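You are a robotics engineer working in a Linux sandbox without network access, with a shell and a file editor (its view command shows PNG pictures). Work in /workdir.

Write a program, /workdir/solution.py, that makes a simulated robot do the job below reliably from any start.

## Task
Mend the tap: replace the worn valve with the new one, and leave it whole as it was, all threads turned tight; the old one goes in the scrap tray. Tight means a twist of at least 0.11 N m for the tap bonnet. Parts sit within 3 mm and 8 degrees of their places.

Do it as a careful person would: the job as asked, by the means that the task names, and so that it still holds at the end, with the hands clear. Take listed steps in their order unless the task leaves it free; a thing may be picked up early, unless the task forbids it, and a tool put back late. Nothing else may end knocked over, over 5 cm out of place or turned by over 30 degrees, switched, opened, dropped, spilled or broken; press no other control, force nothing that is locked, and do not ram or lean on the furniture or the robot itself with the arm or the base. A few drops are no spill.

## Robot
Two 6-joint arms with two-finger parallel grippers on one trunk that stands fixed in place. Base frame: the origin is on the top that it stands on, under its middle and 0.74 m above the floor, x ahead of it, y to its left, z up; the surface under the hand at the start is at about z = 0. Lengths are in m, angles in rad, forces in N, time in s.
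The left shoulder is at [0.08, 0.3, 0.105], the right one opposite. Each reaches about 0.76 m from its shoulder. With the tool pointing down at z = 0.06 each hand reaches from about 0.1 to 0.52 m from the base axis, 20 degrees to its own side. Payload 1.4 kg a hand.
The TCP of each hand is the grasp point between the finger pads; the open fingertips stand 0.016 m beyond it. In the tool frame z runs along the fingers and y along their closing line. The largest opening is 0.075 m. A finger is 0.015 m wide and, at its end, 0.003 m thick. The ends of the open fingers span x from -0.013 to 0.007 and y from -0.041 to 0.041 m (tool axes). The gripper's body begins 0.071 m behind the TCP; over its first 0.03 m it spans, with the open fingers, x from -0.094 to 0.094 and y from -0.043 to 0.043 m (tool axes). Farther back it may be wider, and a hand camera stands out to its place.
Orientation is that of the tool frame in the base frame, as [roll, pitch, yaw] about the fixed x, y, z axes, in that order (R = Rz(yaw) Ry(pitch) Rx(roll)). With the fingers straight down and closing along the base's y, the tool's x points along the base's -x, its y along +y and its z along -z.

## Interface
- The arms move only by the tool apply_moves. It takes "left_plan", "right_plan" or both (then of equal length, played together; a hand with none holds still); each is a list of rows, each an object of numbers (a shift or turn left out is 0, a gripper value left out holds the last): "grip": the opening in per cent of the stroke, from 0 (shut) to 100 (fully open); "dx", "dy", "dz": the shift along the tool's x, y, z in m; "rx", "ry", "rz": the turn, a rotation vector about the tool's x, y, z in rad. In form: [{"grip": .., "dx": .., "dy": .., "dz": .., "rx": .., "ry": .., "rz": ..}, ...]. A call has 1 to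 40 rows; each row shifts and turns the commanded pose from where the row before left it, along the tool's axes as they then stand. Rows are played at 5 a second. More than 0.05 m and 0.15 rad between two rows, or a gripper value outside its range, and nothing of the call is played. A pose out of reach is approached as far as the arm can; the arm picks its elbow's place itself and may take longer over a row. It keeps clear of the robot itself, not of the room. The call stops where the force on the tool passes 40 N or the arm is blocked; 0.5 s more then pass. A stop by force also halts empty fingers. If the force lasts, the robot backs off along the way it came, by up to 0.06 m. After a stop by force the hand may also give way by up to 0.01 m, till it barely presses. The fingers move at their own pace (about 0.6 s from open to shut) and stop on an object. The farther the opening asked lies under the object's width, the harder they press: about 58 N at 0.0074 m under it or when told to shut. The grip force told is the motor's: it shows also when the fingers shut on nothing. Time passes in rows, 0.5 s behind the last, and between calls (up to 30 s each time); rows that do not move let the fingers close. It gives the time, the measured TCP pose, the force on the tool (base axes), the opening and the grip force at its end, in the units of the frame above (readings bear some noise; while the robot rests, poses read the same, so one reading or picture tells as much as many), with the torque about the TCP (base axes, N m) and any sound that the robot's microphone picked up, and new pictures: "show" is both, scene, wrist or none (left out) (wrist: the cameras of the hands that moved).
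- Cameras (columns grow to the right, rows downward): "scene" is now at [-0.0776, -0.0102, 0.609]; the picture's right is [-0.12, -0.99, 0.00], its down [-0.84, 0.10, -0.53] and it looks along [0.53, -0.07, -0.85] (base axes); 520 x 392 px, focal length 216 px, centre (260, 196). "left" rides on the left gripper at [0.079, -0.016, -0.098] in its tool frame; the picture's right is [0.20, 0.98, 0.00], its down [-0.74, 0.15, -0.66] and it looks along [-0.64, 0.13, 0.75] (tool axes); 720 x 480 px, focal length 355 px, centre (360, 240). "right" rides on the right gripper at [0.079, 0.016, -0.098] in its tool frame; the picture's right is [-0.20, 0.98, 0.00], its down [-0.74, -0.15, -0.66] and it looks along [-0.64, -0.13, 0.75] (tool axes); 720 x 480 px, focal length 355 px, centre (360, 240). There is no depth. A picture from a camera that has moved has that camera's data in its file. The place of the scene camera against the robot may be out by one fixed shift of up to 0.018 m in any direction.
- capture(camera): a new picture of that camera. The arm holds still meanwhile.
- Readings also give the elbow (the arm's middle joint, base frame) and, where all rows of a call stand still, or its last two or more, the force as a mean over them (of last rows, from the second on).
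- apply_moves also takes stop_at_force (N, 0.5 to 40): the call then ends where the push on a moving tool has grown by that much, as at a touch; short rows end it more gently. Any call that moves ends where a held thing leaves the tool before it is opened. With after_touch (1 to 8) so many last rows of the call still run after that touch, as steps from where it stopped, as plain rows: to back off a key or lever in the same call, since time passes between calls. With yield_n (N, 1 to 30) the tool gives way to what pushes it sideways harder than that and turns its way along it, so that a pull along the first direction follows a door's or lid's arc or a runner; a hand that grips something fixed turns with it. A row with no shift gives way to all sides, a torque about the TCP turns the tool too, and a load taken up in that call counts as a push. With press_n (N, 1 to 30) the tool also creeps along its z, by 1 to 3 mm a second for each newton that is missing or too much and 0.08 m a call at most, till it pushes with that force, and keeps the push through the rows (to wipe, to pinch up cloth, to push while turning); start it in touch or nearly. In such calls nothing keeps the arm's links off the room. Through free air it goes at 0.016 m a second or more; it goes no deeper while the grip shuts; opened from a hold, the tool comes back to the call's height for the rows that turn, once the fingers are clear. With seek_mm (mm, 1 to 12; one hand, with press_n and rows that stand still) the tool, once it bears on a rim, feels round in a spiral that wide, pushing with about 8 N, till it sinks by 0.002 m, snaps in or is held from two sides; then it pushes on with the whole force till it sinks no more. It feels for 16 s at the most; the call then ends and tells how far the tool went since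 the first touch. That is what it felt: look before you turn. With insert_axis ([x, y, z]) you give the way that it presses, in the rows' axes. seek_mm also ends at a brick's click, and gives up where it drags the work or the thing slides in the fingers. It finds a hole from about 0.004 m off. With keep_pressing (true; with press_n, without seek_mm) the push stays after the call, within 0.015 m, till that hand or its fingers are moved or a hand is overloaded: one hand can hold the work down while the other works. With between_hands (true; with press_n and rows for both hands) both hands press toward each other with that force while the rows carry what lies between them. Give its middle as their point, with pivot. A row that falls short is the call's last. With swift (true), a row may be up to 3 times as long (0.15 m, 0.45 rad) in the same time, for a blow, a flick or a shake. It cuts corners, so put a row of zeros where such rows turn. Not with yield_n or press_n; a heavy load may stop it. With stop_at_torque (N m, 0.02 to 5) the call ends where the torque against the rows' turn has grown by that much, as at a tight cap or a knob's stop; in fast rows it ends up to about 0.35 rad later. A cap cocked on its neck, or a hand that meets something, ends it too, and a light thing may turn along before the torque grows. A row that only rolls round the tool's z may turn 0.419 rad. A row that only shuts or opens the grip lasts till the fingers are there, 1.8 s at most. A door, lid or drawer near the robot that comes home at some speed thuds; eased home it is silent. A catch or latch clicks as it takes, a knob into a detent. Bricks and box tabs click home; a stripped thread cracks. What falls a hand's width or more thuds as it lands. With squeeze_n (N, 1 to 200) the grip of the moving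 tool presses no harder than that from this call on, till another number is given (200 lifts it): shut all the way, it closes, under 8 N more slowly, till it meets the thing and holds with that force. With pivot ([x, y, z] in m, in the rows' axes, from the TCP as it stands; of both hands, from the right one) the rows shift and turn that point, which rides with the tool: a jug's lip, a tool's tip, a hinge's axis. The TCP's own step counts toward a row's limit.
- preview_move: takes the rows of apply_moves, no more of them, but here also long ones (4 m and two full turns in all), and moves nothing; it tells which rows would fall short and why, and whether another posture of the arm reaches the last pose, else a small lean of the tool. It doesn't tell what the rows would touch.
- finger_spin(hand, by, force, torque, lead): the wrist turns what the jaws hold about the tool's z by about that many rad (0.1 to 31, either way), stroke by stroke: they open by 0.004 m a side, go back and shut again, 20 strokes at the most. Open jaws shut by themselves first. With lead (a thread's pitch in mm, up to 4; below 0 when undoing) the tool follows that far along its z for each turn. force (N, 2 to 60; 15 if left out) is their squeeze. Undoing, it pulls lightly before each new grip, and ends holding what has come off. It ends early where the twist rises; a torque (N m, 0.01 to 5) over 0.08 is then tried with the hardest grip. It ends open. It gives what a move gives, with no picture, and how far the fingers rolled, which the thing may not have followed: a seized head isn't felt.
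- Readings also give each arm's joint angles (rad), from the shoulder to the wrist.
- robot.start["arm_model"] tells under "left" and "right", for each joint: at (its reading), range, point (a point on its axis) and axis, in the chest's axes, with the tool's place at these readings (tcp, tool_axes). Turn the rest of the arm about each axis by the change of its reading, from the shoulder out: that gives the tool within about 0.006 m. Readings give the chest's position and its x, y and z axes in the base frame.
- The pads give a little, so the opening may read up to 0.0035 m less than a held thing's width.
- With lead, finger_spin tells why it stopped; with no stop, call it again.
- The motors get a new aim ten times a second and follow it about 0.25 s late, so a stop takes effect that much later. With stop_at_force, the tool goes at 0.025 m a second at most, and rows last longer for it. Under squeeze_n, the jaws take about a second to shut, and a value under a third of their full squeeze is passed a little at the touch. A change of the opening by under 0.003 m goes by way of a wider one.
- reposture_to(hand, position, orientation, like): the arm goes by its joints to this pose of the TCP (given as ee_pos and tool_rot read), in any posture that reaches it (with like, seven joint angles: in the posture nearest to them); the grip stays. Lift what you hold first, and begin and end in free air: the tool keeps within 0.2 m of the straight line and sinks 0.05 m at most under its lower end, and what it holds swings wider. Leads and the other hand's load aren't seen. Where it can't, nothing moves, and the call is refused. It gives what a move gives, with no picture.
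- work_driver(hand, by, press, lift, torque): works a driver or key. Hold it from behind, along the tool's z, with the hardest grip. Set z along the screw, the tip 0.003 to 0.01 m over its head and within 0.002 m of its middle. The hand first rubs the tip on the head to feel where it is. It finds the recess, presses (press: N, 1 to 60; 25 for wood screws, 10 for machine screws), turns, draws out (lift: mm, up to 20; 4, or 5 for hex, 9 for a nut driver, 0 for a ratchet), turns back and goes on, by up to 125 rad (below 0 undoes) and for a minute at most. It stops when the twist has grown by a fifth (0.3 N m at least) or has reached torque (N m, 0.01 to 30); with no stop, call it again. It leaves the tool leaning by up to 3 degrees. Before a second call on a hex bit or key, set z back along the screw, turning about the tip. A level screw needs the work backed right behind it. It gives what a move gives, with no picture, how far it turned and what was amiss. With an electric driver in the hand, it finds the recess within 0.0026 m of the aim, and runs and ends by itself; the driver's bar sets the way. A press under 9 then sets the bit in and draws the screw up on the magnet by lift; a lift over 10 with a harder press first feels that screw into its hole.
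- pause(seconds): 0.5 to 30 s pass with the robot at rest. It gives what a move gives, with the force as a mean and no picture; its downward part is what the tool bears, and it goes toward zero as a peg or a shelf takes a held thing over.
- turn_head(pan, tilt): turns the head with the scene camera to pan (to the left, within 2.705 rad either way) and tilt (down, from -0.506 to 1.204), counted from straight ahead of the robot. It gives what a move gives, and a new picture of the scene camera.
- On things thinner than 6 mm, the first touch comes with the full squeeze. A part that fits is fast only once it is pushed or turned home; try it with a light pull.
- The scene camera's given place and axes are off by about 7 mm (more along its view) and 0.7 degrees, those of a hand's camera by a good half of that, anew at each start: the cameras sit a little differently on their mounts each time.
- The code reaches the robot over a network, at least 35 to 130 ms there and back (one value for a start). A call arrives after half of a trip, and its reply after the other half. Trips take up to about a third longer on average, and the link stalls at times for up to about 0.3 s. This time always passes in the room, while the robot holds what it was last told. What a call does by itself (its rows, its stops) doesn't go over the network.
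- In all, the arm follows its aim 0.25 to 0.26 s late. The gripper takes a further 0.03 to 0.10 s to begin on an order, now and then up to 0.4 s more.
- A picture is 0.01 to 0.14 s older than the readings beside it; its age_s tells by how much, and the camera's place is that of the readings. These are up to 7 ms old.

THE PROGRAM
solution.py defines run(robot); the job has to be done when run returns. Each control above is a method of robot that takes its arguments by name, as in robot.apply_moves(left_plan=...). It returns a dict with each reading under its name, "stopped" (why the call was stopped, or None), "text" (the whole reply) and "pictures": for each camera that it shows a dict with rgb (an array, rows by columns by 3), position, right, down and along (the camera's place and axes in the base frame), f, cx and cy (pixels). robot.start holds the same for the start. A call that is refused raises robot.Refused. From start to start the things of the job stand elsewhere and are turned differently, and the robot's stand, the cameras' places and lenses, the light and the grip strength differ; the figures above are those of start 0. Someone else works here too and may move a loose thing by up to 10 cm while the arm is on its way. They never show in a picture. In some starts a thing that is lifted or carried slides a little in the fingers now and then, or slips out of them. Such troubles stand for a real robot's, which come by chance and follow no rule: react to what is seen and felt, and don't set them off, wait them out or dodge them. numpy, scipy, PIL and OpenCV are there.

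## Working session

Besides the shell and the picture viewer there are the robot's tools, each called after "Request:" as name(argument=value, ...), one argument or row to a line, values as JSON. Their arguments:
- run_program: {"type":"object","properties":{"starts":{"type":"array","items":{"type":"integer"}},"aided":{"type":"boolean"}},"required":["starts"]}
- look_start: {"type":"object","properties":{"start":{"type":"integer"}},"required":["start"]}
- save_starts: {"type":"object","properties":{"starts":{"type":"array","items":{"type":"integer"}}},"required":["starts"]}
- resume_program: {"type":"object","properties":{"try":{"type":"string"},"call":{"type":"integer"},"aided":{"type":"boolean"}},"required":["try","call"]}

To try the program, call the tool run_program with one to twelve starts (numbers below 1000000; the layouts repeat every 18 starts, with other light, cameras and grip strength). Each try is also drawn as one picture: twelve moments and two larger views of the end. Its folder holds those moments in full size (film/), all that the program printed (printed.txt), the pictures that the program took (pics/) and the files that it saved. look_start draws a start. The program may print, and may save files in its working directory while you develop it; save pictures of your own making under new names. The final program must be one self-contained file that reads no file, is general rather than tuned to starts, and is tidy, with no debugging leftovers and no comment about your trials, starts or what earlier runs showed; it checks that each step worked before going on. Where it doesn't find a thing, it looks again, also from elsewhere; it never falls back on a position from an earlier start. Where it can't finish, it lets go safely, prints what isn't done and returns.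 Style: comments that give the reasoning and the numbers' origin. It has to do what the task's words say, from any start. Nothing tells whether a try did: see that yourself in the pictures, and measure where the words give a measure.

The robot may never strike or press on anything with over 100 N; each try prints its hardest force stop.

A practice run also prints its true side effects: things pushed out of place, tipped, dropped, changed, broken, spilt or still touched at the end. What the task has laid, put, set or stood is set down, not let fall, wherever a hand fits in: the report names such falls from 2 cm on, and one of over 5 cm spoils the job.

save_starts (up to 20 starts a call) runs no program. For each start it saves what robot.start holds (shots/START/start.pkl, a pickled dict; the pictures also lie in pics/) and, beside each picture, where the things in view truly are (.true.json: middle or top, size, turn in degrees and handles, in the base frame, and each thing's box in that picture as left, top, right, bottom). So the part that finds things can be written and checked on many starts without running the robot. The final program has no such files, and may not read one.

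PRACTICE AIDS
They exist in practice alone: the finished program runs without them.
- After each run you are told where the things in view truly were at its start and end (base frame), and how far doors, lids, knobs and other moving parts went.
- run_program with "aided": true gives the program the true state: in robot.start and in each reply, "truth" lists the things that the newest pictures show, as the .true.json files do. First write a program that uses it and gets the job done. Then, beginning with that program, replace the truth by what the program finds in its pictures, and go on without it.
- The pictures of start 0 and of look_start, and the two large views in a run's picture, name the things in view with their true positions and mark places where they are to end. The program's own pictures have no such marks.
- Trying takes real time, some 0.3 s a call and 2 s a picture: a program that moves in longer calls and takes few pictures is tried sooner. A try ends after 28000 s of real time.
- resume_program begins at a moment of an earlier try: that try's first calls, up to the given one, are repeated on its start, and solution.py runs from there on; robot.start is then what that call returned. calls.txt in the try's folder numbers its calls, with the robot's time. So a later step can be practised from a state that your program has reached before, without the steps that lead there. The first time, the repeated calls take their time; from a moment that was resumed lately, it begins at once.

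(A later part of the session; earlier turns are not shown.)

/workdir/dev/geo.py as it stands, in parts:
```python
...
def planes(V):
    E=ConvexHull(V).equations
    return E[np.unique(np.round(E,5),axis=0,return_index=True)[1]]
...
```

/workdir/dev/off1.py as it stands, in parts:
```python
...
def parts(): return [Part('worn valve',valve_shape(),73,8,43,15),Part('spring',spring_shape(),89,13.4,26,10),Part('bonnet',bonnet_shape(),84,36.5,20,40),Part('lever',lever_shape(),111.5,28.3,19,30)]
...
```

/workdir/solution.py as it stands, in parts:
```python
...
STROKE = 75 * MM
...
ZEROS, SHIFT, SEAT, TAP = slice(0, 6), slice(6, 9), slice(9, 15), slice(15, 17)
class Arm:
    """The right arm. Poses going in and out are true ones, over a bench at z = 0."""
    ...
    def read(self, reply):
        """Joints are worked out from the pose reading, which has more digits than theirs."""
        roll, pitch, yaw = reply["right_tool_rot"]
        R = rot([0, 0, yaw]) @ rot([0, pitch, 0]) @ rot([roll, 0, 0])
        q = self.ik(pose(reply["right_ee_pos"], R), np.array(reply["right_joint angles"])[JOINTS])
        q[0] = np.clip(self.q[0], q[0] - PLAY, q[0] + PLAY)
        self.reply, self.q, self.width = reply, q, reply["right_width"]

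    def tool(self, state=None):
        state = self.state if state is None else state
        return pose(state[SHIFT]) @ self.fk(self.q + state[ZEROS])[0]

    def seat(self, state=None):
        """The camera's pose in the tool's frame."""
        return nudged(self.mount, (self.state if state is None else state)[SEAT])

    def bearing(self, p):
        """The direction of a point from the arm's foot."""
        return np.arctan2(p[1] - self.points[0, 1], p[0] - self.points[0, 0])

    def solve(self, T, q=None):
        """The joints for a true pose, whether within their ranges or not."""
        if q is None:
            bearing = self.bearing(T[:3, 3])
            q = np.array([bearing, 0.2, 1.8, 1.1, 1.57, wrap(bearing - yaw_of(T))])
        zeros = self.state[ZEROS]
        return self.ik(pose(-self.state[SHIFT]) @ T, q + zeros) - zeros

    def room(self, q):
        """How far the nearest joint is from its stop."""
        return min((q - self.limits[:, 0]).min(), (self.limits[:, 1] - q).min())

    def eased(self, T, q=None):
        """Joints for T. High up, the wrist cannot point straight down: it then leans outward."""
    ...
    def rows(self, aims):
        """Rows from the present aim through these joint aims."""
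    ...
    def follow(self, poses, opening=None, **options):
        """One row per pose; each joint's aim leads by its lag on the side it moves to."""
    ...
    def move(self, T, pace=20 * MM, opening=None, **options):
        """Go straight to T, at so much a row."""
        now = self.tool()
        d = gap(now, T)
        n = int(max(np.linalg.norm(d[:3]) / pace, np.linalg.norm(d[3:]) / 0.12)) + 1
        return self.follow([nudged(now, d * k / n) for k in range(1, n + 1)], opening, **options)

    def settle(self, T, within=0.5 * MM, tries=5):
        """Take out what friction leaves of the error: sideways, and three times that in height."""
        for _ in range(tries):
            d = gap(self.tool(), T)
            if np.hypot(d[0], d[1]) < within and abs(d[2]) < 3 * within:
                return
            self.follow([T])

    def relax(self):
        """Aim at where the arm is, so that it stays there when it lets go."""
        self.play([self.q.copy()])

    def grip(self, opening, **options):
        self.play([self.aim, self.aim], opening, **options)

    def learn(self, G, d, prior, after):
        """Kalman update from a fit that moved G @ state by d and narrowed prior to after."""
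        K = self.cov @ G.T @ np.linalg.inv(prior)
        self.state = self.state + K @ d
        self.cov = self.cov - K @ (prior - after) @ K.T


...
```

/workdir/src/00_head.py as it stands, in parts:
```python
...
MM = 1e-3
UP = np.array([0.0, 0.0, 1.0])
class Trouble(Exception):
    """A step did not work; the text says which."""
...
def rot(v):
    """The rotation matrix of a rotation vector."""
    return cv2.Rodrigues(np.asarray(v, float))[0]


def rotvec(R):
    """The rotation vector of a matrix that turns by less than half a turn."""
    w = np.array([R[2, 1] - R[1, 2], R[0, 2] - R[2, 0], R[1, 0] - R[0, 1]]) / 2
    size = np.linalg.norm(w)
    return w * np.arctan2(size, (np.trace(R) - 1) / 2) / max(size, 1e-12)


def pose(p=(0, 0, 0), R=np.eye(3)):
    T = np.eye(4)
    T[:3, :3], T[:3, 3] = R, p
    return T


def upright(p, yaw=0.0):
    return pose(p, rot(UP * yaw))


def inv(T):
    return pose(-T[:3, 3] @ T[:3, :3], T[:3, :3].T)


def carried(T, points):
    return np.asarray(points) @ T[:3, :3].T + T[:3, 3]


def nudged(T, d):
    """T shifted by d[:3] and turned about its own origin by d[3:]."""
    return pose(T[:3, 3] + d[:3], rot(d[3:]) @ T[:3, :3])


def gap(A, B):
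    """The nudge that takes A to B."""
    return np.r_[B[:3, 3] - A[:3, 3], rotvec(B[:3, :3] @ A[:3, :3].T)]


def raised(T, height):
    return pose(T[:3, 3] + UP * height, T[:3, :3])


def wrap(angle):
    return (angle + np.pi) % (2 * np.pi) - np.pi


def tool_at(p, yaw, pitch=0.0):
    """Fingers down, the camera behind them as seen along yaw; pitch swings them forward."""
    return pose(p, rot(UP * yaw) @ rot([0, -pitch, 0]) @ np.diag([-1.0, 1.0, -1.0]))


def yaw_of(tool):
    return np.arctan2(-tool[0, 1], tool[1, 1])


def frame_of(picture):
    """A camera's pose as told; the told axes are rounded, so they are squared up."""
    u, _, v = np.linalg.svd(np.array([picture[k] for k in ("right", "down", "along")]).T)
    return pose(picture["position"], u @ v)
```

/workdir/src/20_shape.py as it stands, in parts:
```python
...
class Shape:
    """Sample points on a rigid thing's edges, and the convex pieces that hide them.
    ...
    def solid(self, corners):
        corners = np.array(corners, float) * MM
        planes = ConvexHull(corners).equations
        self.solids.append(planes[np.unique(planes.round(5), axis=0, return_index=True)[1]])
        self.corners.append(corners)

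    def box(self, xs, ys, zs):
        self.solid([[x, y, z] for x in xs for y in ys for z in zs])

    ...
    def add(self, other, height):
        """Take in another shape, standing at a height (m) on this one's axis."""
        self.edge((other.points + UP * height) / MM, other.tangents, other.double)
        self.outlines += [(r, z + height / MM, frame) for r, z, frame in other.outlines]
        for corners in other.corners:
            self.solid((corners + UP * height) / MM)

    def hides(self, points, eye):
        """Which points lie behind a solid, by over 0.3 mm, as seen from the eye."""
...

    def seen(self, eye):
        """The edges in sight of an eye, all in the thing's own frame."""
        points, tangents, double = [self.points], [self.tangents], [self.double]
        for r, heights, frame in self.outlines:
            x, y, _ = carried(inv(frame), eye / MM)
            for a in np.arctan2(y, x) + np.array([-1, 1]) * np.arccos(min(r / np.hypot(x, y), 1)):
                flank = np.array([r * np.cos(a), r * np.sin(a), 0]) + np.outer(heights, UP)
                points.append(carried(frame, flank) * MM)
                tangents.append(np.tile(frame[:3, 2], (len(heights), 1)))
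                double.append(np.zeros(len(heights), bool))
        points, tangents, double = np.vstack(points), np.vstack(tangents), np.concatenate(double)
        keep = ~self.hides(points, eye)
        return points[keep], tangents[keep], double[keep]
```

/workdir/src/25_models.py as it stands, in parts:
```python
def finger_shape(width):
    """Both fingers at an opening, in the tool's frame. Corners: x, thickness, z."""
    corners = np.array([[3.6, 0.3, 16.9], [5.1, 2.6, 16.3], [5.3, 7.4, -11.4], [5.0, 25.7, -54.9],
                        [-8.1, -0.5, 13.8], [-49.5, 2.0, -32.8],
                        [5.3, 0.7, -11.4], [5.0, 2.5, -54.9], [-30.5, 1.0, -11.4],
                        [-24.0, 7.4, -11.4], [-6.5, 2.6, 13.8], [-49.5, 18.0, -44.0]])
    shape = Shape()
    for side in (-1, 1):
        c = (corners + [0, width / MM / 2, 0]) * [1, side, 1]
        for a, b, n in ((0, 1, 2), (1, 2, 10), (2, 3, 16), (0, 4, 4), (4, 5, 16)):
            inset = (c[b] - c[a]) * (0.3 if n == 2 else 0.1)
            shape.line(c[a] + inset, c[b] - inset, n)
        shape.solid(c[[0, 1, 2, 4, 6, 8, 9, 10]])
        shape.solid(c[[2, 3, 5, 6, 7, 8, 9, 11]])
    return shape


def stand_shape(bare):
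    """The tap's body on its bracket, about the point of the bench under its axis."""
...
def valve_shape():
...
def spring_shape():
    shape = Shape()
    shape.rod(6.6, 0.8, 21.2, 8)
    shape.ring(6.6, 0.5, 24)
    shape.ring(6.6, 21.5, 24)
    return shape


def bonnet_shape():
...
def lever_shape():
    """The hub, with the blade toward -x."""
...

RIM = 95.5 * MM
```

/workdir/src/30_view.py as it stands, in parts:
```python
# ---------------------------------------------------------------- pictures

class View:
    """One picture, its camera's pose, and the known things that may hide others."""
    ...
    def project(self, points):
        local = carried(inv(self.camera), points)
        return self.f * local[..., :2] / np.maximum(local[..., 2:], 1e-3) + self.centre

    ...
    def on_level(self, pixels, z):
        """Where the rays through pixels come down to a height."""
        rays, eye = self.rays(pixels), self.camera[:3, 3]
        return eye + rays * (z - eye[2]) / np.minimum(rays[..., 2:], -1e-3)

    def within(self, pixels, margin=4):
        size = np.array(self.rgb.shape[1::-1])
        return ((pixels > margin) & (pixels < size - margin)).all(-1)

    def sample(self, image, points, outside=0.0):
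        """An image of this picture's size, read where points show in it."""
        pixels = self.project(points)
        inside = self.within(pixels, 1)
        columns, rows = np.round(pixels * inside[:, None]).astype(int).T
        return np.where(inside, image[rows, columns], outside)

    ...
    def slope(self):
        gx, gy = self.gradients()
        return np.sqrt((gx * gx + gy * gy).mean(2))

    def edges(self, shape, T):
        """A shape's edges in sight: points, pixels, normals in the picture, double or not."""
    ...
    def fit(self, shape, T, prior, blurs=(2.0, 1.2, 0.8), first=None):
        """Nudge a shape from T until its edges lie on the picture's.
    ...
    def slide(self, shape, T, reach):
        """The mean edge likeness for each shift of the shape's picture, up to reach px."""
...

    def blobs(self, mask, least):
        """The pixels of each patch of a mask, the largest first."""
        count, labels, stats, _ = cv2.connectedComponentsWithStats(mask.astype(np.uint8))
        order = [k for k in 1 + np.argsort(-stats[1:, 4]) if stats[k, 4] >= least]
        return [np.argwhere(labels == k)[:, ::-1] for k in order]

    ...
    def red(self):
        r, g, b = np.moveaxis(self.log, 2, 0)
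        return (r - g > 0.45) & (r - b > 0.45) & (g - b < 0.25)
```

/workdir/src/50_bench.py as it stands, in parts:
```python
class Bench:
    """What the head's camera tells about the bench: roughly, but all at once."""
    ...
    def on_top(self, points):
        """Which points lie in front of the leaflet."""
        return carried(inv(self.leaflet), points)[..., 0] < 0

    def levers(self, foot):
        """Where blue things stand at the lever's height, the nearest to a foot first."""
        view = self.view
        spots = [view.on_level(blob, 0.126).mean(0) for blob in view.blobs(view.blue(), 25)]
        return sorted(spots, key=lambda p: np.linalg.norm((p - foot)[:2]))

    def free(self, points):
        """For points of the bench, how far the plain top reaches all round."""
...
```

```bash
cd /workdir; python3 - <<'E'
p='/workdir/src/20_shape.py'; s=open(p).read()
s=s.replace('''    def seen(self, eye):''','''    def distance(self, points):
        """A lower bound on how far the nearest of the points is from the solids."""
        return min((points @ planes[:, :3].T + planes[:, 3]).max(1).min() for planes in self.solids)

    def seen(self, eye):''')
open(p,'w').write(s)
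p='/workdir/src/25_models.py'; s=open(p).read()
s=s.replace('''RIM = 95.5 * MM''','''def tray_shape():
    shape = Shape()
    for side in (-1, 1):
        shape.box((side * 39.5, side * 42.5), (-55, 55), (0, 25))
        shape.box((-42.5, 42.5), (side * 52, side * 55), (0, 25))
    return shape


def leaflet_shape():
    """An A3 sheet that leans back from its foot, made wider since its ends are not looked for."""
    shape = Shape()
    shape.solid([[x, y, z] for x, z in ((0, 0), (130, 265), (200, 0)) for y in (-400, 400)])
    return shape


def hand_points(opening):
    """Points all over the fingers, the gripper's under side and the camera (tool's frame)."""
    half, points = opening / MM / 2, []
    for z in np.linspace(-45, 16, 8):
        back = np.interp(z, [-45, -33, 14], [-60, -50, -8])
        thick = np.interp(z, [-55, -11, 16], [26, 7.5, 2.6])
        points.append(grid(np.linspace(back, 5, 5), [-half - thick, -half, half, half + thick], [z]))
    xs = np.linspace(-94, 10, 9)
    points.append(grid(xs, np.linspace(-1, 1, 9) * (half + 26), [-45]))
    points.append(grid(xs, [-46, 46], [-62, -80, -100]))
    points.append(grid(np.linspace(68, 96, 3), np.linspace(2, 30, 3), [-87]))
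    return np.vstack(points) * MM


''')
s=s.replace('def finger_shape(width):','RIM = 95.5 * MM  # the top of the tap\'s open neck\n\n\ndef finger_shape(width):',1)
open(p,'w').write(s)

p='/workdir/src/00_head.py'; s=open(p).read()
s=s.replace('''def frame_of(picture):''','''def grid(*axes):
    return np.stack(np.meshgrid(*axes, indexing="ij"), -1).reshape(-1, len(axes))


def spread(sideways, height, tilt, yaw=0.001):
    """The covariance of a pose from its errors in mm and rad."""
    return np.diag(np.r_[np.array([sideways, sideways, height]) * MM, tilt, tilt, yaw] ** 2)


def frame_of(picture):''')
open(p,'w').write(s)

p='/workdir/src/30_view.py'; s=open(p).read()
s=s.replace('''    def blobs(self, mask, least):''','''    def covered(self, margin):
        """A mask of the screens, grown by so many pixels."""
        mask = np.zeros(self.rgb.shape[:2], np.uint8)
        for shape, place in self.screens.values():
            for corners in shape.corners:
                corners = carried(place, corners)
                if carried(inv(self.camera), corners)[:, 2].min() > 0.01:
                    cv2.fillConvexPoly(mask, cv2.convexHull(self.project(corners).round().astype(np.int32)), 1)
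        return cv2.dilate(mask, np.ones((2 * margin + 1,) * 2, np.uint8)) > 0

    def tint(self, shape, T):
        """log(red / blue) in the middle of a shape's pieces, as far as they are in sight."""
        eye = self.camera[:3, 3]
        points = carried(T, np.vstack([(c + c.mean(0)) / 2 for c in shape.corners]))
        keep = self.within(self.project(points))
        for screen, place in self.screens.values():
            if screen is not shape:
                keep &= ~screen.hides(carried(inv(place), points), carried(inv(place), eye))
        tints = self.sample(self.log[..., 0] - self.log[..., 2], points[keep])
        return np.median(tints) if len(tints) else np.nan

    def blobs(self, mask, least):''')
open(p,'w').write(s)
E
cat > src/40_eyes.py <<'E'
# ---------------------------------------------------------------- knowing where things are

class Thing:
    def __init__(self, name, shape):
        self.name, self.shape = name, shape
        self.place = None  # its pose, while it is known to be on the bench


class Part(Thing):
    """A part of the tap. Lengths go in as mm.

    seat: its foot's height in the whole tap. entry: the height at which its
    foot, coming down, first meets what it fits. width: across the pads.
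    hold: the TCP's height over its foot, which keeps the fingertips 2 mm or
    more off the bench and off the tap's rim. squeeze: N. tint: log(red / blue).
    """

    def __init__(self, name, shape, seat, entry, width, hold, squeeze, tint):
        super().__init__(name, shape)
        self.seat, self.entry, self.width, self.hold = seat * MM, entry * MM, width * MM, hold * MM
        self.squeeze, self.tint = squeeze, tint
        self.corners = np.vstack(shape.corners)
        self.height = self.corners[:, 2].max()
        self.cov = None      # of its place
        self.in_hand = None  # its pose in the tool's frame, while it is held


class Eyes:
    """The hand's camera, kept true by the fingers and the tap that it sees."""

    def __init__(self, arm, stack, things):
        self.arm, self.stack, self.things, self.held = arm, stack, things, None
        self.untouched = len(stack)  # so many parts still sit as they were found
        self.shapes = {}

    def tap(self, state=None):
        return pose([*(self.arm.state if state is None else state)[TAP], 0])

    def tap_shape(self, parts):
        key = tuple(part.name for part in parts)
        if key not in self.shapes:
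            covered = "bonnet" in key
            self.shapes[key] = shape = stand_shape(bare=not covered)
            for part in parts[2 if covered else 0:]:
                shape.add(part.shape, part.seat)
        return self.shapes[key]

    def snap(self):
        picture = self.arm.robot.capture(camera="right")["pictures"]["right"]
        return self.aimed(View(picture, None))

    def aimed(self, view):
        """Set a view's camera and screens from what is known now."""
        arm = self.arm
        view.camera = arm.tool() @ arm.seat()
        view.screens = {thing.name: (thing.shape, thing.place)
                        for thing in self.things if thing.place is not None}
        view.screens["fingers"] = (finger_shape(arm.width), arm.tool())
        view.screens["tap"] = (self.tap_shape(self.stack[:self.untouched]), self.tap())
        for part in self.stack[self.untouched:]:
            view.screens[part.name] = (part.shape, raised(self.tap(), part.seat))
        if self.held:
            view.screens[self.held.name] = (self.held.shape, arm.tool() @ self.held.in_hand)
        return view

    def calibrate(self, view, shape, place, noise, nudges=None, reach=0):
        """Fit a shape whose pose is place(state); learn from it if the fit is a clear one."""
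        arm = self.arm
        T, G = place(arm.state), []
        for e in 1e-5 * np.eye(17):
            state = arm.state + e
            seen_as = view.camera @ inv(arm.tool(state) @ arm.seat(state)) @ place(state)
            G.append(gap(T, seen_as) / 1e-5)
        G = np.array(G).T
        prior = G @ arm.cov @ G.T + noise
        first = None if nudges is None else view.search(shape, T, nudges, reach)
        d, after, share = view.fit(shape, T, prior, (3.0, 2.0, 1.2, 0.8, 0.8), first)
        # 30 lies beyond the 99.99 % point of chi-square with six degrees of freedom.
        good = share > 0.5 and d @ np.linalg.solve(prior, d) < 30
        if good:
            arm.learn(G, d, prior, after)
            self.aimed(view)
        return good

    def see_fingers(self, view, search=False):
        steps = np.arange(-9, 10, 3) * MM
        nudges = [np.r_[d, 0, 0, 0] for d in grid(steps, steps, steps)] if search else None
        shape = view.screens["fingers"][0]
        view.screens = {}
        good = self.calibrate(view, shape, self.arm.tool, spread(0.15, 0.15, 0.001), nudges, 3)
        self.aimed(view)
        return good

    def see_tap(self, view, reach=0):
        shape, nudges = view.screens["tap"][0], None
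        if reach:
            tilts, high = np.radians([-4, -2, 0, 2, 4]), pose(UP * 0.12)
            nudges = [gap(self.tap(), nudged(self.tap() @ high, np.r_[0, 0, d, 0]) @ inv(high))
                      for d in grid(np.array([-8, 0, 8]) * MM, tilts, tilts)]
        elif len(view.edges(shape, self.tap())[0]) < 100:
            return False
        # What the arm's model leaves unexplained from one picture to the next.
        return self.calibrate(view, shape, self.tap, spread(0.35, 0.35, 0.002, 0.002), nudges, reach)

    def look(self):
        view = self.snap()
        self.arm.cov[SHIFT, SHIFT] += np.eye(3) * (0.15 * MM) ** 2
        self.see_tap(view)
        return view

    def match(self, view, part, T, prior, reach):
        """Fit a part near T. Gives its pose, covariance and share; the share is 0 for a wrong colour."""
        first = view.search(part.shape, T, [np.zeros(6)], reach) if reach else None
        d, cov, share = view.fit(part.shape, T, prior, (3.0, 2.0, 1.2, 0.8, 0.8), first)
        T = nudged(T, d)
        return T, cov, share * (abs(view.tint(part.shape, T) - part.tint) < 0.45)

    def see(self, view, part, reach=0):
        """Is a loose part where it is thought to be? If so, its place gets more exact."""
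        prior = part.cov + spread(0.4, 0.4, 0.003)
        T, cov, share = self.match(view, part, part.place, prior, reach)
        if share > 0.45:
            part.place, part.cov = T, cov
        return share > 0.45

    def find(self, view, part, bench):
        """Look all over a picture for a loose part."""
        part.place = None
        self.aimed(view)
        strange = (view.slope() > 0.02) & ~view.covered(5)
        busy = cv2.boxFilter(strange.astype(np.float32), -1, (41, 41), normalize=False)
        anchors = grid(np.arange(20, busy.shape[1], 40), np.arange(20, busy.shape[0], 40))
        spots = view.on_level(anchors[busy[anchors[:, 1], anchors[:, 0]] > 40], part.height / 2)
        near = np.linalg.norm(spots - view.camera[:3, 3], axis=1) < 0.42
        guesses = []
        for spot in spots[near & bench.on_top(spots)]:
            T = upright([*spot[:2], 0])
            score = view.slide(part.shape, T, 24)
            shift = np.array(np.unravel_index(score.argmax(), score.shape))[::-1] - 24
            moved = view.on_level(view.project(spot) + shift, spot[2])
            guesses.append((score.max(), upright([*moved[:2], 0])))
        guesses.sort(key=lambda guess: -guess[0])
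        fits = [self.match(view, part, T, spread(4, 2, 0.01), 0) for _, T in guesses[:6]]
        T, cov, share = max(fits, key=lambda fit: fit[2], default=(None, None, 0))
        if share > 0.5:
            part.place, part.cov = T, cov + spread(2, 1, 0.01)
        return share > 0.5

    def see_tray(self, view, tray):
        """The tray's place from a red patch of its size that the picture's border does not cut."""
        for blob in view.blobs(view.red(), 200):
            outline = view.on_level(cv2.convexHull(blob)[:, 0], 12 * MM)[:, :2] / MM
            middle, (a, b), angle = cv2.minAreaRect(outline.astype(np.float32))
            if view.within(blob, 1).all() and 70 < min(a, b) < 115 and 95 < max(a, b) < 145:
                tray.place = upright([*np.array(middle) * MM, 0], np.radians(angle + 90 * (a > b)))
                return True
        return False


E
cat > src/60_hand.py <<'E'
# ---------------------------------------------------------------- handling

# The fingertips, or the foot of a held part, pass 10 mm over the tap from here.
CRUISE = 0.16
OFF_CENTRE = -1.5 * MM  # the middle of the pads along the tool's x


class Hand:
    """Picks up and sets down, clear of all that is known to be on the bench."""

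    def __init__(self, arm, eyes, bench):
        self.arm, self.eyes, self.bench = arm, eyes, bench
        self.leaflet = leaflet_shape()

    def obstacles(self, but=None):
        eyes = self.eyes
        found = [(thing.shape, thing.place) for thing in eyes.things
                 if thing.place is not None and thing is not but]
        if but not in eyes.stack:
            found.append((eyes.tap_shape(eyes.stack), eyes.tap()))
        return found + [(self.leaflet, self.bench.leaflet)]

    def clearance(self, T, opening, obstacles):
        """The hand's least distance from obstacles, on its way straight down to T."""
        points = carried(T, hand_points(opening))
        if points[:, 2].min() < 1.5 * MM:
            return -1.0
        points = np.vstack([points + UP * h for h in (0, 0.02, 0.04, 0.07)])
        return min(shape.distance(carried(inv(place), points)) for shape, place in obstacles)

    def route(self, T, height=CRUISE):
        """Up, across and over T; round the arm's own foot, and without a turn past the wrist's stop."""
        arm = self.arm
        ends = [pose([*end[:2, 3], max(height, end[2, 3])], end[:3, :3]) for end in (arm.tool(), T)]
        foot = np.r_[arm.points[0, :2], 0]
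        radii = [np.linalg.norm((end[:3, 3] - foot)[:2]) for end in ends]
        yaws = [arm.bearing(end[:3, 3]) + wrap(yaw_of(end) - arm.bearing(end[:3, 3])) for end in ends]
        leans = [rotvec(tool_at([0, 0, 0], yaw)[:3, :3].T @ end[:3, :3]) for yaw, end in zip(yaws, ends)]
        rise = int(np.ceil((ends[0][2, 3] - arm.tool()[2, 3]) / 0.02))
        poses = [nudged(arm.tool(), gap(arm.tool(), ends[0]) * k / rise) for k in range(1, rise + 1)]
        n = int(max(np.linalg.norm(gap(*ends)[:3]) / 0.025, abs(yaws[1] - yaws[0]) / 0.13)) + 1
        for s in np.arange(1, n + 1) / n:
            p, yaw, lean = ((1 - s) * a + s * b for a, b in ([end[:3, 3] for end in ends], yaws, leans))
            out = (p - foot) * [1, 1, 0]
            p = p + out * max(min(*radii, 0.17) / np.linalg.norm(out) - 1, 0)
            poses.append(tool_at(p, yaw) @ pose(R=rot(lean)))
        return poses

    def travel(self, T, opening=None, height=CRUISE):
        return self.arm.follow(self.route(T, height), opening)

    def reaches(self, T):
        """Ask the robot whether the way to T keeps clear of its own body."""
        arm = self.arm
        route = self.route(T)
        poses = route[2::3] + [route[-1], nudged(T, gap(T, route[-1]) / 2), T]
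        reply = arm.robot.preview_move(right_plan=arm.rows([arm.eased(way) for way in poses]))
        return "fall short" not in reply["text"]

    def choose(self, options, opening, but=None, least=4 * MM):
        """The best of (cost, tool pose) options: more clearance counts, up to 15 mm."""
        arm, obstacles, ranked = self.arm, self.obstacles(but), []
        for cost, T in options:
            if abs(wrap(yaw_of(T) - arm.bearing(T[:3, 3]))) < 1.95 and arm.room(arm.solve(T)) > 0.03:
                clear = self.clearance(T, opening, obstacles)
                if clear > least:
                    ranked.append((cost - min(clear, 15 * MM) / (5 * MM), T))
        ranked.sort(key=lambda option: option[0])
        return next((T for _, T in ranked[:30] if self.reaches(T)), None)

    def in_sight(self, T, part, place):
        """The share of a part's edges that other things leave open to the camera at T."""
        eye = (T @ self.arm.seat())[:3, 3]
        points = carried(place, part.shape.points)
        hidden = np.zeros(len(points), bool)
        for shape, where in self.obstacles(part):
            hidden |= shape.hides(carried(inv(where), points), carried(inv(where), eye))
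        return 1 - hidden.mean()

    @staticmethod
    def grasp(part, yaw, pitch=0.0):
        """The tool's pose on an upright part, in the part's frame."""
        return tool_at(UP * part.hold, yaw, pitch) @ pose([-OFF_CENTRE, 0, 0])

    def holds(self, part):
        return abs(self.arm.width - part.width) < 3 * MM

    def close_on(self, part, place):
        """Shut the fingers on a part that is at this place."""
        arm = self.arm
        before = arm.tool()
        arm.grip(0, squeeze_n=part.squeeze)
        if not self.holds(part):
            arm.grip(0)
        if not self.holds(part):
            return False
        part.in_hand = inv(arm.tool()) @ place
        part.in_hand[1, 3] = 0
        part.place, self.eyes.held = None, part
        return True

    def let_go(self, opening):
        self.arm.relax()
        self.arm.grip(opening)
        self.eyes.held = None

    def lower(self, T, beyond):
        """Come down onto T and aim so far beyond it; gives the height over T where the tool rests."""
        self.arm.move(raised(T, -beyond), pace=1.5 * MM)
        return self.arm.tool()[2, 3] - T[2, 3]


E
cat > src/70_job.py <<'E'
# ---------------------------------------------------------------- the job

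PITCH = 2 * MM  # of the bonnet's right-hand thread


class Job:
    def __init__(self, robot):
        self.robot, self.arm = robot, Arm(robot)
        self.worn = Part("worn valve", valve_shape(), 73, 95.5, 7.8, 43, 15, 0.9)
        self.valve = Part("new valve", valve_shape(), 73, 95.5, 7.8, 43, 15, 0.0)
        self.spring = Part("spring", spring_shape(), 89, 120, 13.3, 26, 15, 0.0)
        self.bonnet = Part("bonnet", bonnet_shape(), 84, 95.5, 36.4, 20, 40, 0.0)
        self.lever = Part("lever", lever_shape(), 111.5, 125.5, 28.2, 19, 30, -1.0)
        self.tray = Thing("scrap tray", tray_shape())
        stack = [self.worn, self.spring, self.bonnet, self.lever]
        self.eyes = Eyes(self.arm, stack, stack + [self.valve, self.tray])
        self.eyes.see_fingers(self.eyes.aimed(View(robot.start["pictures"]["right"], None)), search=True)
        self.bench = Bench(robot.turn_head(pan=-0.45, tilt=1.1)["pictures"]["scene"])
        self.hand = Hand(self.arm, self.eyes, self.bench)

    def over_tap(self, turn=0.0, height=CRUISE, pitch=0.0):
        p = self.eyes.tap()[:3, 3]
        return tool_at(p + UP * height, self.arm.bearing(p) + turn, pitch)

    def find_tap(self):
        arm, eyes, hand = self.arm, self.eyes, self.hand
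        middle = np.array([-12 * MM, 0, 0])  # of the lever's blue patch, from the tap's axis
        for spot in self.bench.levers(arm.points[0])[:3]:
            arm.state[TAP] = (spot - middle)[:2]
            # The arm may still be 15 mm out, so this first look is from higher up.
            hand.travel(self.over_tap(height=0.19), STROKE, 0.19)
            view = eyes.snap()
            eyes.see_fingers(view)
            blue = [view.on_level(blob, 0.126).mean(0) for blob in view.blobs(view.blue(), 600)]
            blue = min(blue, key=lambda p: np.linalg.norm(p - spot), default=spot)
            arm.state[TAP] = (blue - middle)[:2]
            if eyes.see_tap(eyes.aimed(view), reach=30):
                break
        else:
            raise Trouble("the tap was not found")
        for turn in (-1.5, -0.7, 1.5, 0.7):
            hand.travel(self.over_tap(turn))
            view = eyes.snap()
            eyes.see_fingers(view)
            eyes.see_tap(view) or eyes.see_tap(view, reach=12)
            if self.valve.place is None:
                eyes.find(view, self.valve, self.bench)
        shift = eyes.tap()[:3, 3] + middle - spot
        self.bench.view.camera[:2, 3] += shift[:2]
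        self.bench.leaflet[:2, 3] += shift[:2]
        eyes.see_tray(self.bench.view, self.tray)

    def search(self, part):
        arm, eyes, hand = self.arm, self.eyes, self.hand
        for x, y, turn in ((0.17, -0.17, 0.6), (0.24, -0.08, 0.0), (0.18, -0.2, -1.5), (0.15, -0.2, 1.7),
                           (0.14, -0.26, 0.0), (0.28, -0.16, -0.7)):
            hand.travel(tool_at([x, y, CRUISE], arm.bearing([x, y]) + turn), STROKE)
            if eyes.find(eyes.look(), part, self.bench):
                return
        raise Trouble(f"the {part.name} was not found")

    def take_hold(self, part, turn):
        """Grip the tap's top part where it sits."""
        arm, eyes, hand = self.arm, self.eyes, self.hand
        yaw = 0.0 if part is self.lever else arm.bearing(eyes.tap()[:3, 3]) + turn

        def goal():
            return raised(eyes.tap(), part.seat) @ hand.grasp(part, yaw)
        hand.travel(goal(), max(part.width + 16 * MM, 40 * MM))
        arm.move(raised(goal(), 10 * MM), pace=10 * MM)
        eyes.look()
        arm.move(goal(), pace=4 * MM)
        arm.settle(goal())
        if not hand.close_on(part, raised(eyes.tap(), part.seat)):
            raise Trouble(f"the {part.name} could not be gripped")
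        eyes.stack.remove(part)
        eyes.untouched = min(eyes.untouched, len(eyes.stack))

    def lift_off(self, part):
        arm = self.arm
        arm.move(raised(arm.tool(), part.entry - part.seat + 3 * MM), pace=3 * MM)
        self.hand.travel(arm.tool())
        self.eyes.look()
        if not self.hand.holds(part):
            raise Trouble(f"the {part.name} did not come off")

    def screw_path(self, T, angle, pace=0.14):
        """Poses from T round the tap's axis, rising with the thread."""
        axis, n = self.eyes.tap(), int(abs(angle) / pace) + 1
        return [axis @ upright(UP * PITCH * a / (2 * np.pi), a) @ inv(axis) @ T
                for a in angle * np.arange(1, n + 1) / n]

    def undo_bonnet(self):
        arm, eyes, hand, part = self.arm, self.eyes, self.hand, self.bonnet
        self.take_hold(part, -1.8)
        for stroke in range(9):
            arm.follow(self.screw_path(arm.tool(), 3.6))
            if stroke >= 4:
                T = arm.tool()
                arm.move(raised(T, 6 * MM), pace=2 * MM)
                if arm.tool()[2, 3] - T[2, 3] > 4 * MM:
                    return
            arm.relax()
            arm.grip(part.width + 14 * MM)
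            place = raised(eyes.tap(), part.seat + PITCH * (stroke + 1) * 3.6 / (2 * np.pi))
            T = place @ hand.grasp(part, arm.bearing(place[:3, 3]) - 1.8)
            hand.travel(T, height=0)
            arm.settle(T)
            if not hand.close_on(part, place):
                break
        raise Trouble("the bonnet did not come undone")

    def parking(self, part):
        """A tool pose that stands the held part on free bench, near the tap and away from other parts."""
        arm, eyes = self.arm, self.eyes
        spots = grid(np.arange(0.1, 0.4, 0.01), np.arange(-0.33, 0.05, 0.01), [0.0])
        reach = np.linalg.norm((spots - arm.points[0])[:, :2], axis=1)
        cost = np.linalg.norm(spots - eyes.tap()[:3, 3] - [0.015, 0, 0], axis=1)
        good = (self.bench.free(spots) > 0.03) & (reach > 0.17) & (reach < 0.38) & (cost > 0.1)
        for thing in eyes.things:
            if thing.place is not None:
                good &= np.linalg.norm(spots - thing.place[:3, 3], axis=1) > 0.085
        for spot in spots[good][np.argsort(cost[good])][:60:2]:
            T = self.stand(part, spot, 12 * MM)
            if T is not None:
                return T
        raise Trouble(f"there is no room to set the {part.name} down")

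    def stand(self, part, spot, least=4 * MM):
        """The best tool pose for standing the held part on a spot."""
        poses = [upright(spot, yaw) @ inv(part.in_hand) for yaw in np.arange(0, 2 * np.pi, 0.3)]
        options = [(0.5 * abs(wrap(yaw_of(T) - self.arm.bearing(spot))), T) for T in poses]
        return self.hand.choose(options, part.width + 20 * MM, least=least)

    def set_down(self, part, T):
        arm, eyes, hand = self.arm, self.eyes, self.hand
        hand.travel(T)
        arm.move(raised(T, 8 * MM), pace=15 * MM)
        eyes.look()
        hand.lower(T, 5 * MM)
        part.place, part.cov = arm.tool() @ part.in_hand, spread(2, 2, 0.02, 0.05)
        part.place = upright(part.place[:3, 3], np.arctan2(part.place[1, 0], part.place[0, 0]))
        hand.let_go(part.width + 20 * MM)
        arm.move(raised(arm.tool(), 25 * MM), pace=8 * MM)
        eyes.see(eyes.look(), part, 6)

    def pick_up(self, part):
        arm, eyes, hand = self.arm, self.eyes, self.hand
        opening = max(part.width + 20 * MM, 36 * MM)
        for _ in range(4):
            if part.place is None:
                self.search(part)
            yaws = [0.0] if part is self.lever else np.arange(0, 2 * np.pi, 0.2)
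            options = []
            for yaw, pitch in grid(yaws, [0, -0.25, 0.25]):
                T = part.place @ hand.grasp(part, yaw, pitch)
                turn = abs(wrap(yaw_of(T) - arm.bearing(T[:3, 3])))
                options.append((0.5 * turn + 6 * abs(pitch) - 3 * hand.in_sight(raised(T, 0.02), part, part.place), T))
            T = hand.choose(options, opening, part)
            if T is None:
                raise Trouble(f"the {part.name} is out of reach")
            grasp = inv(part.place) @ T
            hand.travel(T, opening)
            for height, reach in ((75 * MM, 12), (30 * MM, 4), (0, 0)):
                arm.move(raised(part.place @ grasp, height), pace=12 * MM)
                view = eyes.look()
                if not eyes.see(view, part, reach):
                    eyes.find(view, part, self.bench)
                    break
            else:
                arm.settle(part.place @ grasp)
                if hand.close_on(part, part.place):
                    arm.move(raised(arm.tool(), 20 * MM), pace=8 * MM)
                    eyes.look()
                    return
                arm.grip(opening)
        raise Trouble(f"the {part.name} could not be picked up")

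    def bring(self, part, turn):
        """Hold the part just over where it enters, in line with the tap. Gives the tool's pose when seated."""
        arm, eyes, hand = self.arm, self.eyes, self.hand
        yaw = 0.0
        if part is not self.lever:
            yaw = arm.bearing(eyes.tap()[:3, 3]) + turn - yaw_of(inv(part.in_hand))

        def goal():
            return raised(eyes.tap(), part.seat) @ upright([0, 0, 0], yaw) @ inv(part.in_hand)
        hand.travel(goal())
        eyes.look()
        for _ in range(2):
            arm.move(raised(goal(), part.entry - part.seat + 3 * MM), pace=5 * MM)
            eyes.look()
        arm.settle(raised(goal(), part.entry - part.seat + 2 * MM), 0.3 * MM)
        return goal()

    def fit_on(self, part):
        T = self.bring(part, 0.0)
        rest = self.hand.lower(T, 5 * MM if part is not self.lever else 15 * MM)
        self.eyes.look()
        self.hand.let_go(max(part.width + 16 * MM, 40 * MM))
        self.eyes.stack.append(part)
        self.hand.travel(self.arm.tool())
        self.eyes.look()

    def screw_on(self):
        arm, eyes, hand, part = self.arm, self.eyes, self.hand, self.bonnet
        T = self.bring(part, 1.8)
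        hand.lower(raised(T, 6 * MM), 5 * MM)
        eyes.look()
        for stroke in range(8):
            start = arm.tool()
            path = self.screw_path(raised(start, -3 * MM), -3.6, 0.1)
            for k in range(0, len(path), 3):
                arm.follow(path[k:k + 3])
                if abs(arm.aim[5] - arm.q[5]) > 0.04:
                    break
            tight = abs(arm.aim[5] - arm.q[5]) > 0.04
            place = arm.tool() @ part.in_hand
            place = raised(eyes.tap(), place[2, 3])
            hand.let_go(part.width + 14 * MM)
            if tight:
                break
            T = place @ hand.grasp(part, arm.bearing(place[:3, 3]) + 1.8)
            hand.travel(T, height=0)
            arm.settle(T)
            hand.close_on(part, place)
        eyes.stack.append(part)
        hand.travel(arm.tool())
        eyes.look()

    def mend(self):
        self.find_tap()
        if self.valve.place is None:
            self.search(self.valve)
        self.take_hold(self.lever, 0)
        self.lift_off(self.lever)
        self.set_down(self.lever, self.parking(self.lever))
        self.undo_bonnet()
        self.lift_off(self.bonnet)
        self.set_down(self.bonnet, self.parking(self.bonnet))
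        self.take_hold(self.spring, 0)
        self.lift_off(self.spring)
        self.set_down(self.spring, self.parking(self.spring))
        self.take_hold(self.worn, 0)
        self.lift_off(self.worn)
        self.set_down(self.worn, self.stand(self.worn, self.tray.place[:3, 3] + UP * 4 * MM))
        self.pick_up(self.valve)
        self.fit_on(self.valve)
        self.pick_up(self.spring)
        self.fit_on(self.spring)
        self.pick_up(self.bonnet)
        self.screw_on()
        self.pick_up(self.lever)
        self.fit_on(self.lever)


def run(robot):
    try:
        Job(robot).mend()
    except Trouble as trouble:
        print("Not done:", trouble)
E
cat > dev/tail.py <<'E'


# ======================= dev tail =======================
import pickle as _pk, traceback as _tb, sys as _sys, functools as _ft, time as _time
np.set_printoptions(precision=1, suppress=True, linewidth=220)
LOG=[]; TXT=[]; NCALL=[0]; JOB=[None]; CHK={}
def say(*a): TXT.append(f'[{NCALL[0]}] '+' '.join(str(x) for x in a))
class Spy:
    def __init__(s,r): s._r=r; s.start=r.start; s.Refused=r.Refused; s.truth={}
    def __getstate__(s): return {}
    def __getattr__(s,name):
        if name.startswith('_'): raise AttributeError(name)
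        f=getattr(s._r,name)
        def call(**kw):
            o=f(**kw); NCALL[0]+=1
            if o.get('truth'): s.truth={t['name']:t for t in o['truth']}
            rec={k:v for k,v in o.items() if k not in('pictures',)}
            rec['pictures']={c:{k:(cv2.imencode('.png',np.asarray(v))[1].tobytes() if k=='rgb' else v) for k,v in p.items()} for c,p in (o.get('pictures') or {}).items()}
            j=JOB[0]; stk=[]; fr=_sys._getframe(1)
            while fr is not None and fr.f_code.co_name!='run':
                if fr.f_code.co_name not in('w','<genexpr>'): stk.append(fr.f_code.co_name)
                fr=fr.f_back
            info={'stack':stk[::-1]}
            if j is not None and hasattr(j,'eyes'):
                e=j.eyes; info.update(state=j.arm.state.copy(),q=j.arm.q.copy(),aim=j.arm.aim.copy(),width=j.arm.width,held=e.held and (e.held.name,e.held.in_hand.copy()),
                    places={t.name:t.place.copy() for t in e.things if t.place is not None},parts=[p.name for p in e.stack])
            LOG.append((name,kw,rec,info))
            extra=[l for l in o.get('text','').split('\n') if not l.startswith(('time_s','left_','right_','chest','head pan'))]
            if name!='preview_move' and name!='capture' and (o.get('stopped') or any(extra)): say('  !',name,'>'.join(stk[::-1][1:]),'|',o.get('stopped'),'|',' '.join(extra)[:300])
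            return o
        return call
def _wrap(cls,name,before=None,after=None):
    f=getattr(cls,name)
    @_ft.wraps(f)
    def w(s,*a,**k):
        if before: before(s,*a,**k)
        r=f(s,*a,**k)
        if after: after(s,r,*a,**k)
        return r
    setattr(cls,name,w)
def _nm(a): return ' '.join(x.name for x in a if isinstance(x,Thing))
LAST=[None]
def _fit(s,r,*a,**k): LAST[0]=r
_wrap(View,'fit',after=_fit)
def _cal(s,r,v,shape,place,*a,**k):
    d,_,sh=LAST[0]
    if place==s.tap: d=gap(pose(UP*.1),nudged(np.eye(4),d)@pose(UP*.1))
    say('   cal','tap' if place==s.tap else 'fing',int(r),f'{sh:.2f}',d*1000)
_wrap(Eyes,'calibrate',after=_cal)
def _see(s,r,v,p,*a,**k): say('   see',p.name,int(r),f'{LAST[0][2]:.2f}',LAST[0][0]*1000,None if p.place is None else p.place[:3,3]*1000,'tint',None if p.place is None else round(float(v.tint(p.shape,p.place)),2))
_wrap(Eyes,'see',after=_see)
_wrap(Eyes,'find',after=lambda s,r,v,p,*a,**k: say('   find',p.name,int(r),None if p.place is None else p.place[:3,3]*1000))
_wrap(Arm,'settle',after=lambda s,r,T,*a,**k: say('   settle',gap(s.tool(),T)*1000))
_wrap(Hand,'lower',after=lambda s,r,T,*a,**k: say('   lower',gap(T,s.arm.tool())*1000,s.arm.reply['right_ft_force']))
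_wrap(Hand,'close_on',after=lambda s,r,p,*a,**k: say('   close',p.name,r,s.arm.width,r and p.in_hand[:3,3]*1000))
def _step(name):
    def before(s,*a,**k):
        say(name,_nm(a),'t=%.0f'%s.arm.reply['time_s'])
        if _sys._getframe(2).f_code.co_name=='mend': CHK[NCALL[0]]=(name,_nm(a),_pk.dumps(_state(s)))
    return before
def _state(j):
    a=j.arm; e=j.eyes
    return dict(arm={k:v for k,v in a.__dict__.items() if k not in('robot','reply')},stack=[p.name for p in e.stack],untouched=e.untouched,held=e.held and e.held.name,
        things={t.name:{k:v for k,v in t.__dict__.items() if k in('place','cov','in_hand')} for t in e.things})
for _n,_f in list(vars(Job).items()):
    if callable(_f) and _n not in('__init__','mend','over_tap','screw_path','stand'): _wrap(Job,_n,before=_step(_n))
_wrap(Job,'__init__',before=lambda s,*a: JOB.__setitem__(0,s))
_run=run
def run(robot):
    spy=Spy(robot); t0=_time.process_time()
    try: _run(spy)
    except Exception:
        say(_tb.format_exc()); print(_tb.format_exc()[-600:])
    finally:
        say('cpu',round(_time.process_time()-t0),'pics',sum(len(l[2]['pictures']) for l in LOG))
        st={k:v for k,v in robot.start.items()}
        _pk.dump(dict(start=st,log=LOG,chk=CHK),open('log.pkl','wb')); open('log.txt','w').write('\n'.join(TXT)+'\n')
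E
cat > dev/mk.sh <<'E'
#!/bin/bash
cd /workdir; cat src/*.py dev/tail.py "$@" > solution.py; python3 -c "import solution" && echo ok
E
chmod +x dev/mk.sh; dev/mk.sh
```

```text
ok
```

Request:
run_program(
  starts=[0],
  aided=true,
)

```text
start 0: the program ran to its end; ended at 559 s after 396 calls; force stops 0; side effects: none; picture: runs/012_start0/film.png
truly, at the start (base frame, m): new valve middle [0.359, -0.201, 0.024], turned 90.0 degrees; tap bonnet middle [0.246, -0.16, 0.104], turned -90.0 degrees; tap lever middle [0.233, -0.16, 0.12], turned -90.0 degrees; tap scrap top [0.143, -0.151, 0.004], turned -145.0 degrees; pulley frame middle [0.376, 0.36, 0.038], turned -90.0 degrees; cover plate middle [0.486, 0.36, 0.015], turned -90.0 degrees; cable guard middle [0.436, 0.16, 0.02], turned -90.0 degrees; rubber bumper middle [0.261, 0.325, 0.009], turned -90.0 degrees; star knob middle [0.261, 0.255, 0.009], turned -90.0 degrees; pulley wheel middle [0.346, 0.16, 0.01], turned -90.0 degrees; long spacer middle [0.261, 0.395, 0.02], turned -90.0 degrees; short spacer middle [0.256, 0.185, 0.005], turned -90.0 degrees; brass bush middle [0.256, 0.12, 0.014], turned -90.0 degrees; tap leaflet middle [0.543, -0.091, 0.133], turned -86.0 degrees; pulley leaflet middle [0.665, 0.36, 0.133], turned -90.0 degrees; yellow mailer left lid wing middle [0.364, -0.533, 0.002], turned to 0.0 degrees (shut 90.0, open 0.0)
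truly, at the end (base frame, m): tap bonnet middle [0.246, -0.16, 0.104], turned -149.0 degrees; tap lever middle [0.156, -0.125, 0.017], turned 133.0 degrees; worn valve middle [0.111, -0.121, 0.013], turned 110.0 degrees; tap scrap top [0.143, -0.151, 0.004], turned -145.0 degrees; pulley frame middle [0.376, 0.36, 0.038], turned -90.0 degrees; cover plate middle [0.486, 0.36, 0.015], turned -90.0 degrees; cable guard middle [0.436, 0.16, 0.02], turned -90.0 degrees; rubber bumper middle [0.261, 0.325, 0.009], turned -90.0 degrees; star knob middle [0.261, 0.255, 0.009], turned -90.0 degrees; pulley wheel middle [0.346, 0.16, 0.01], turned -90.0 degrees; scrap tray middle [0.143, -0.151, 0.013], turned -145.0 degrees; long spacer middle [0.261, 0.395, 0.02], turned -90.0 degrees; short spacer middle [0.256, 0.185, 0.005], turned -90.0 degrees; brass bush middle [0.256, 0.12, 0.014], turned -90.0 degrees; pulley leaflet middle [0.665, 0.36, 0.133], turned -90.0 degrees; pulley wheel middle [0.346, 0.56, 0.01], turned -90.0 degrees
truly, parts that move: yellow mailer left lid wing turns from 90 (shut) to 0 (open) degrees: 0 at the start, 0 to 0 on the way, 0 at the end; yellow mailer left inner wall turns from 90 (shut) to 0 (open) degrees: 0 at the start, 0 to 0 on the way, 0 at the end; yellow mailer left wall top turns from 90 (shut) to 0 (open) degrees: 0 at the start, 0 to 0 on the way, 0 at the end
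```

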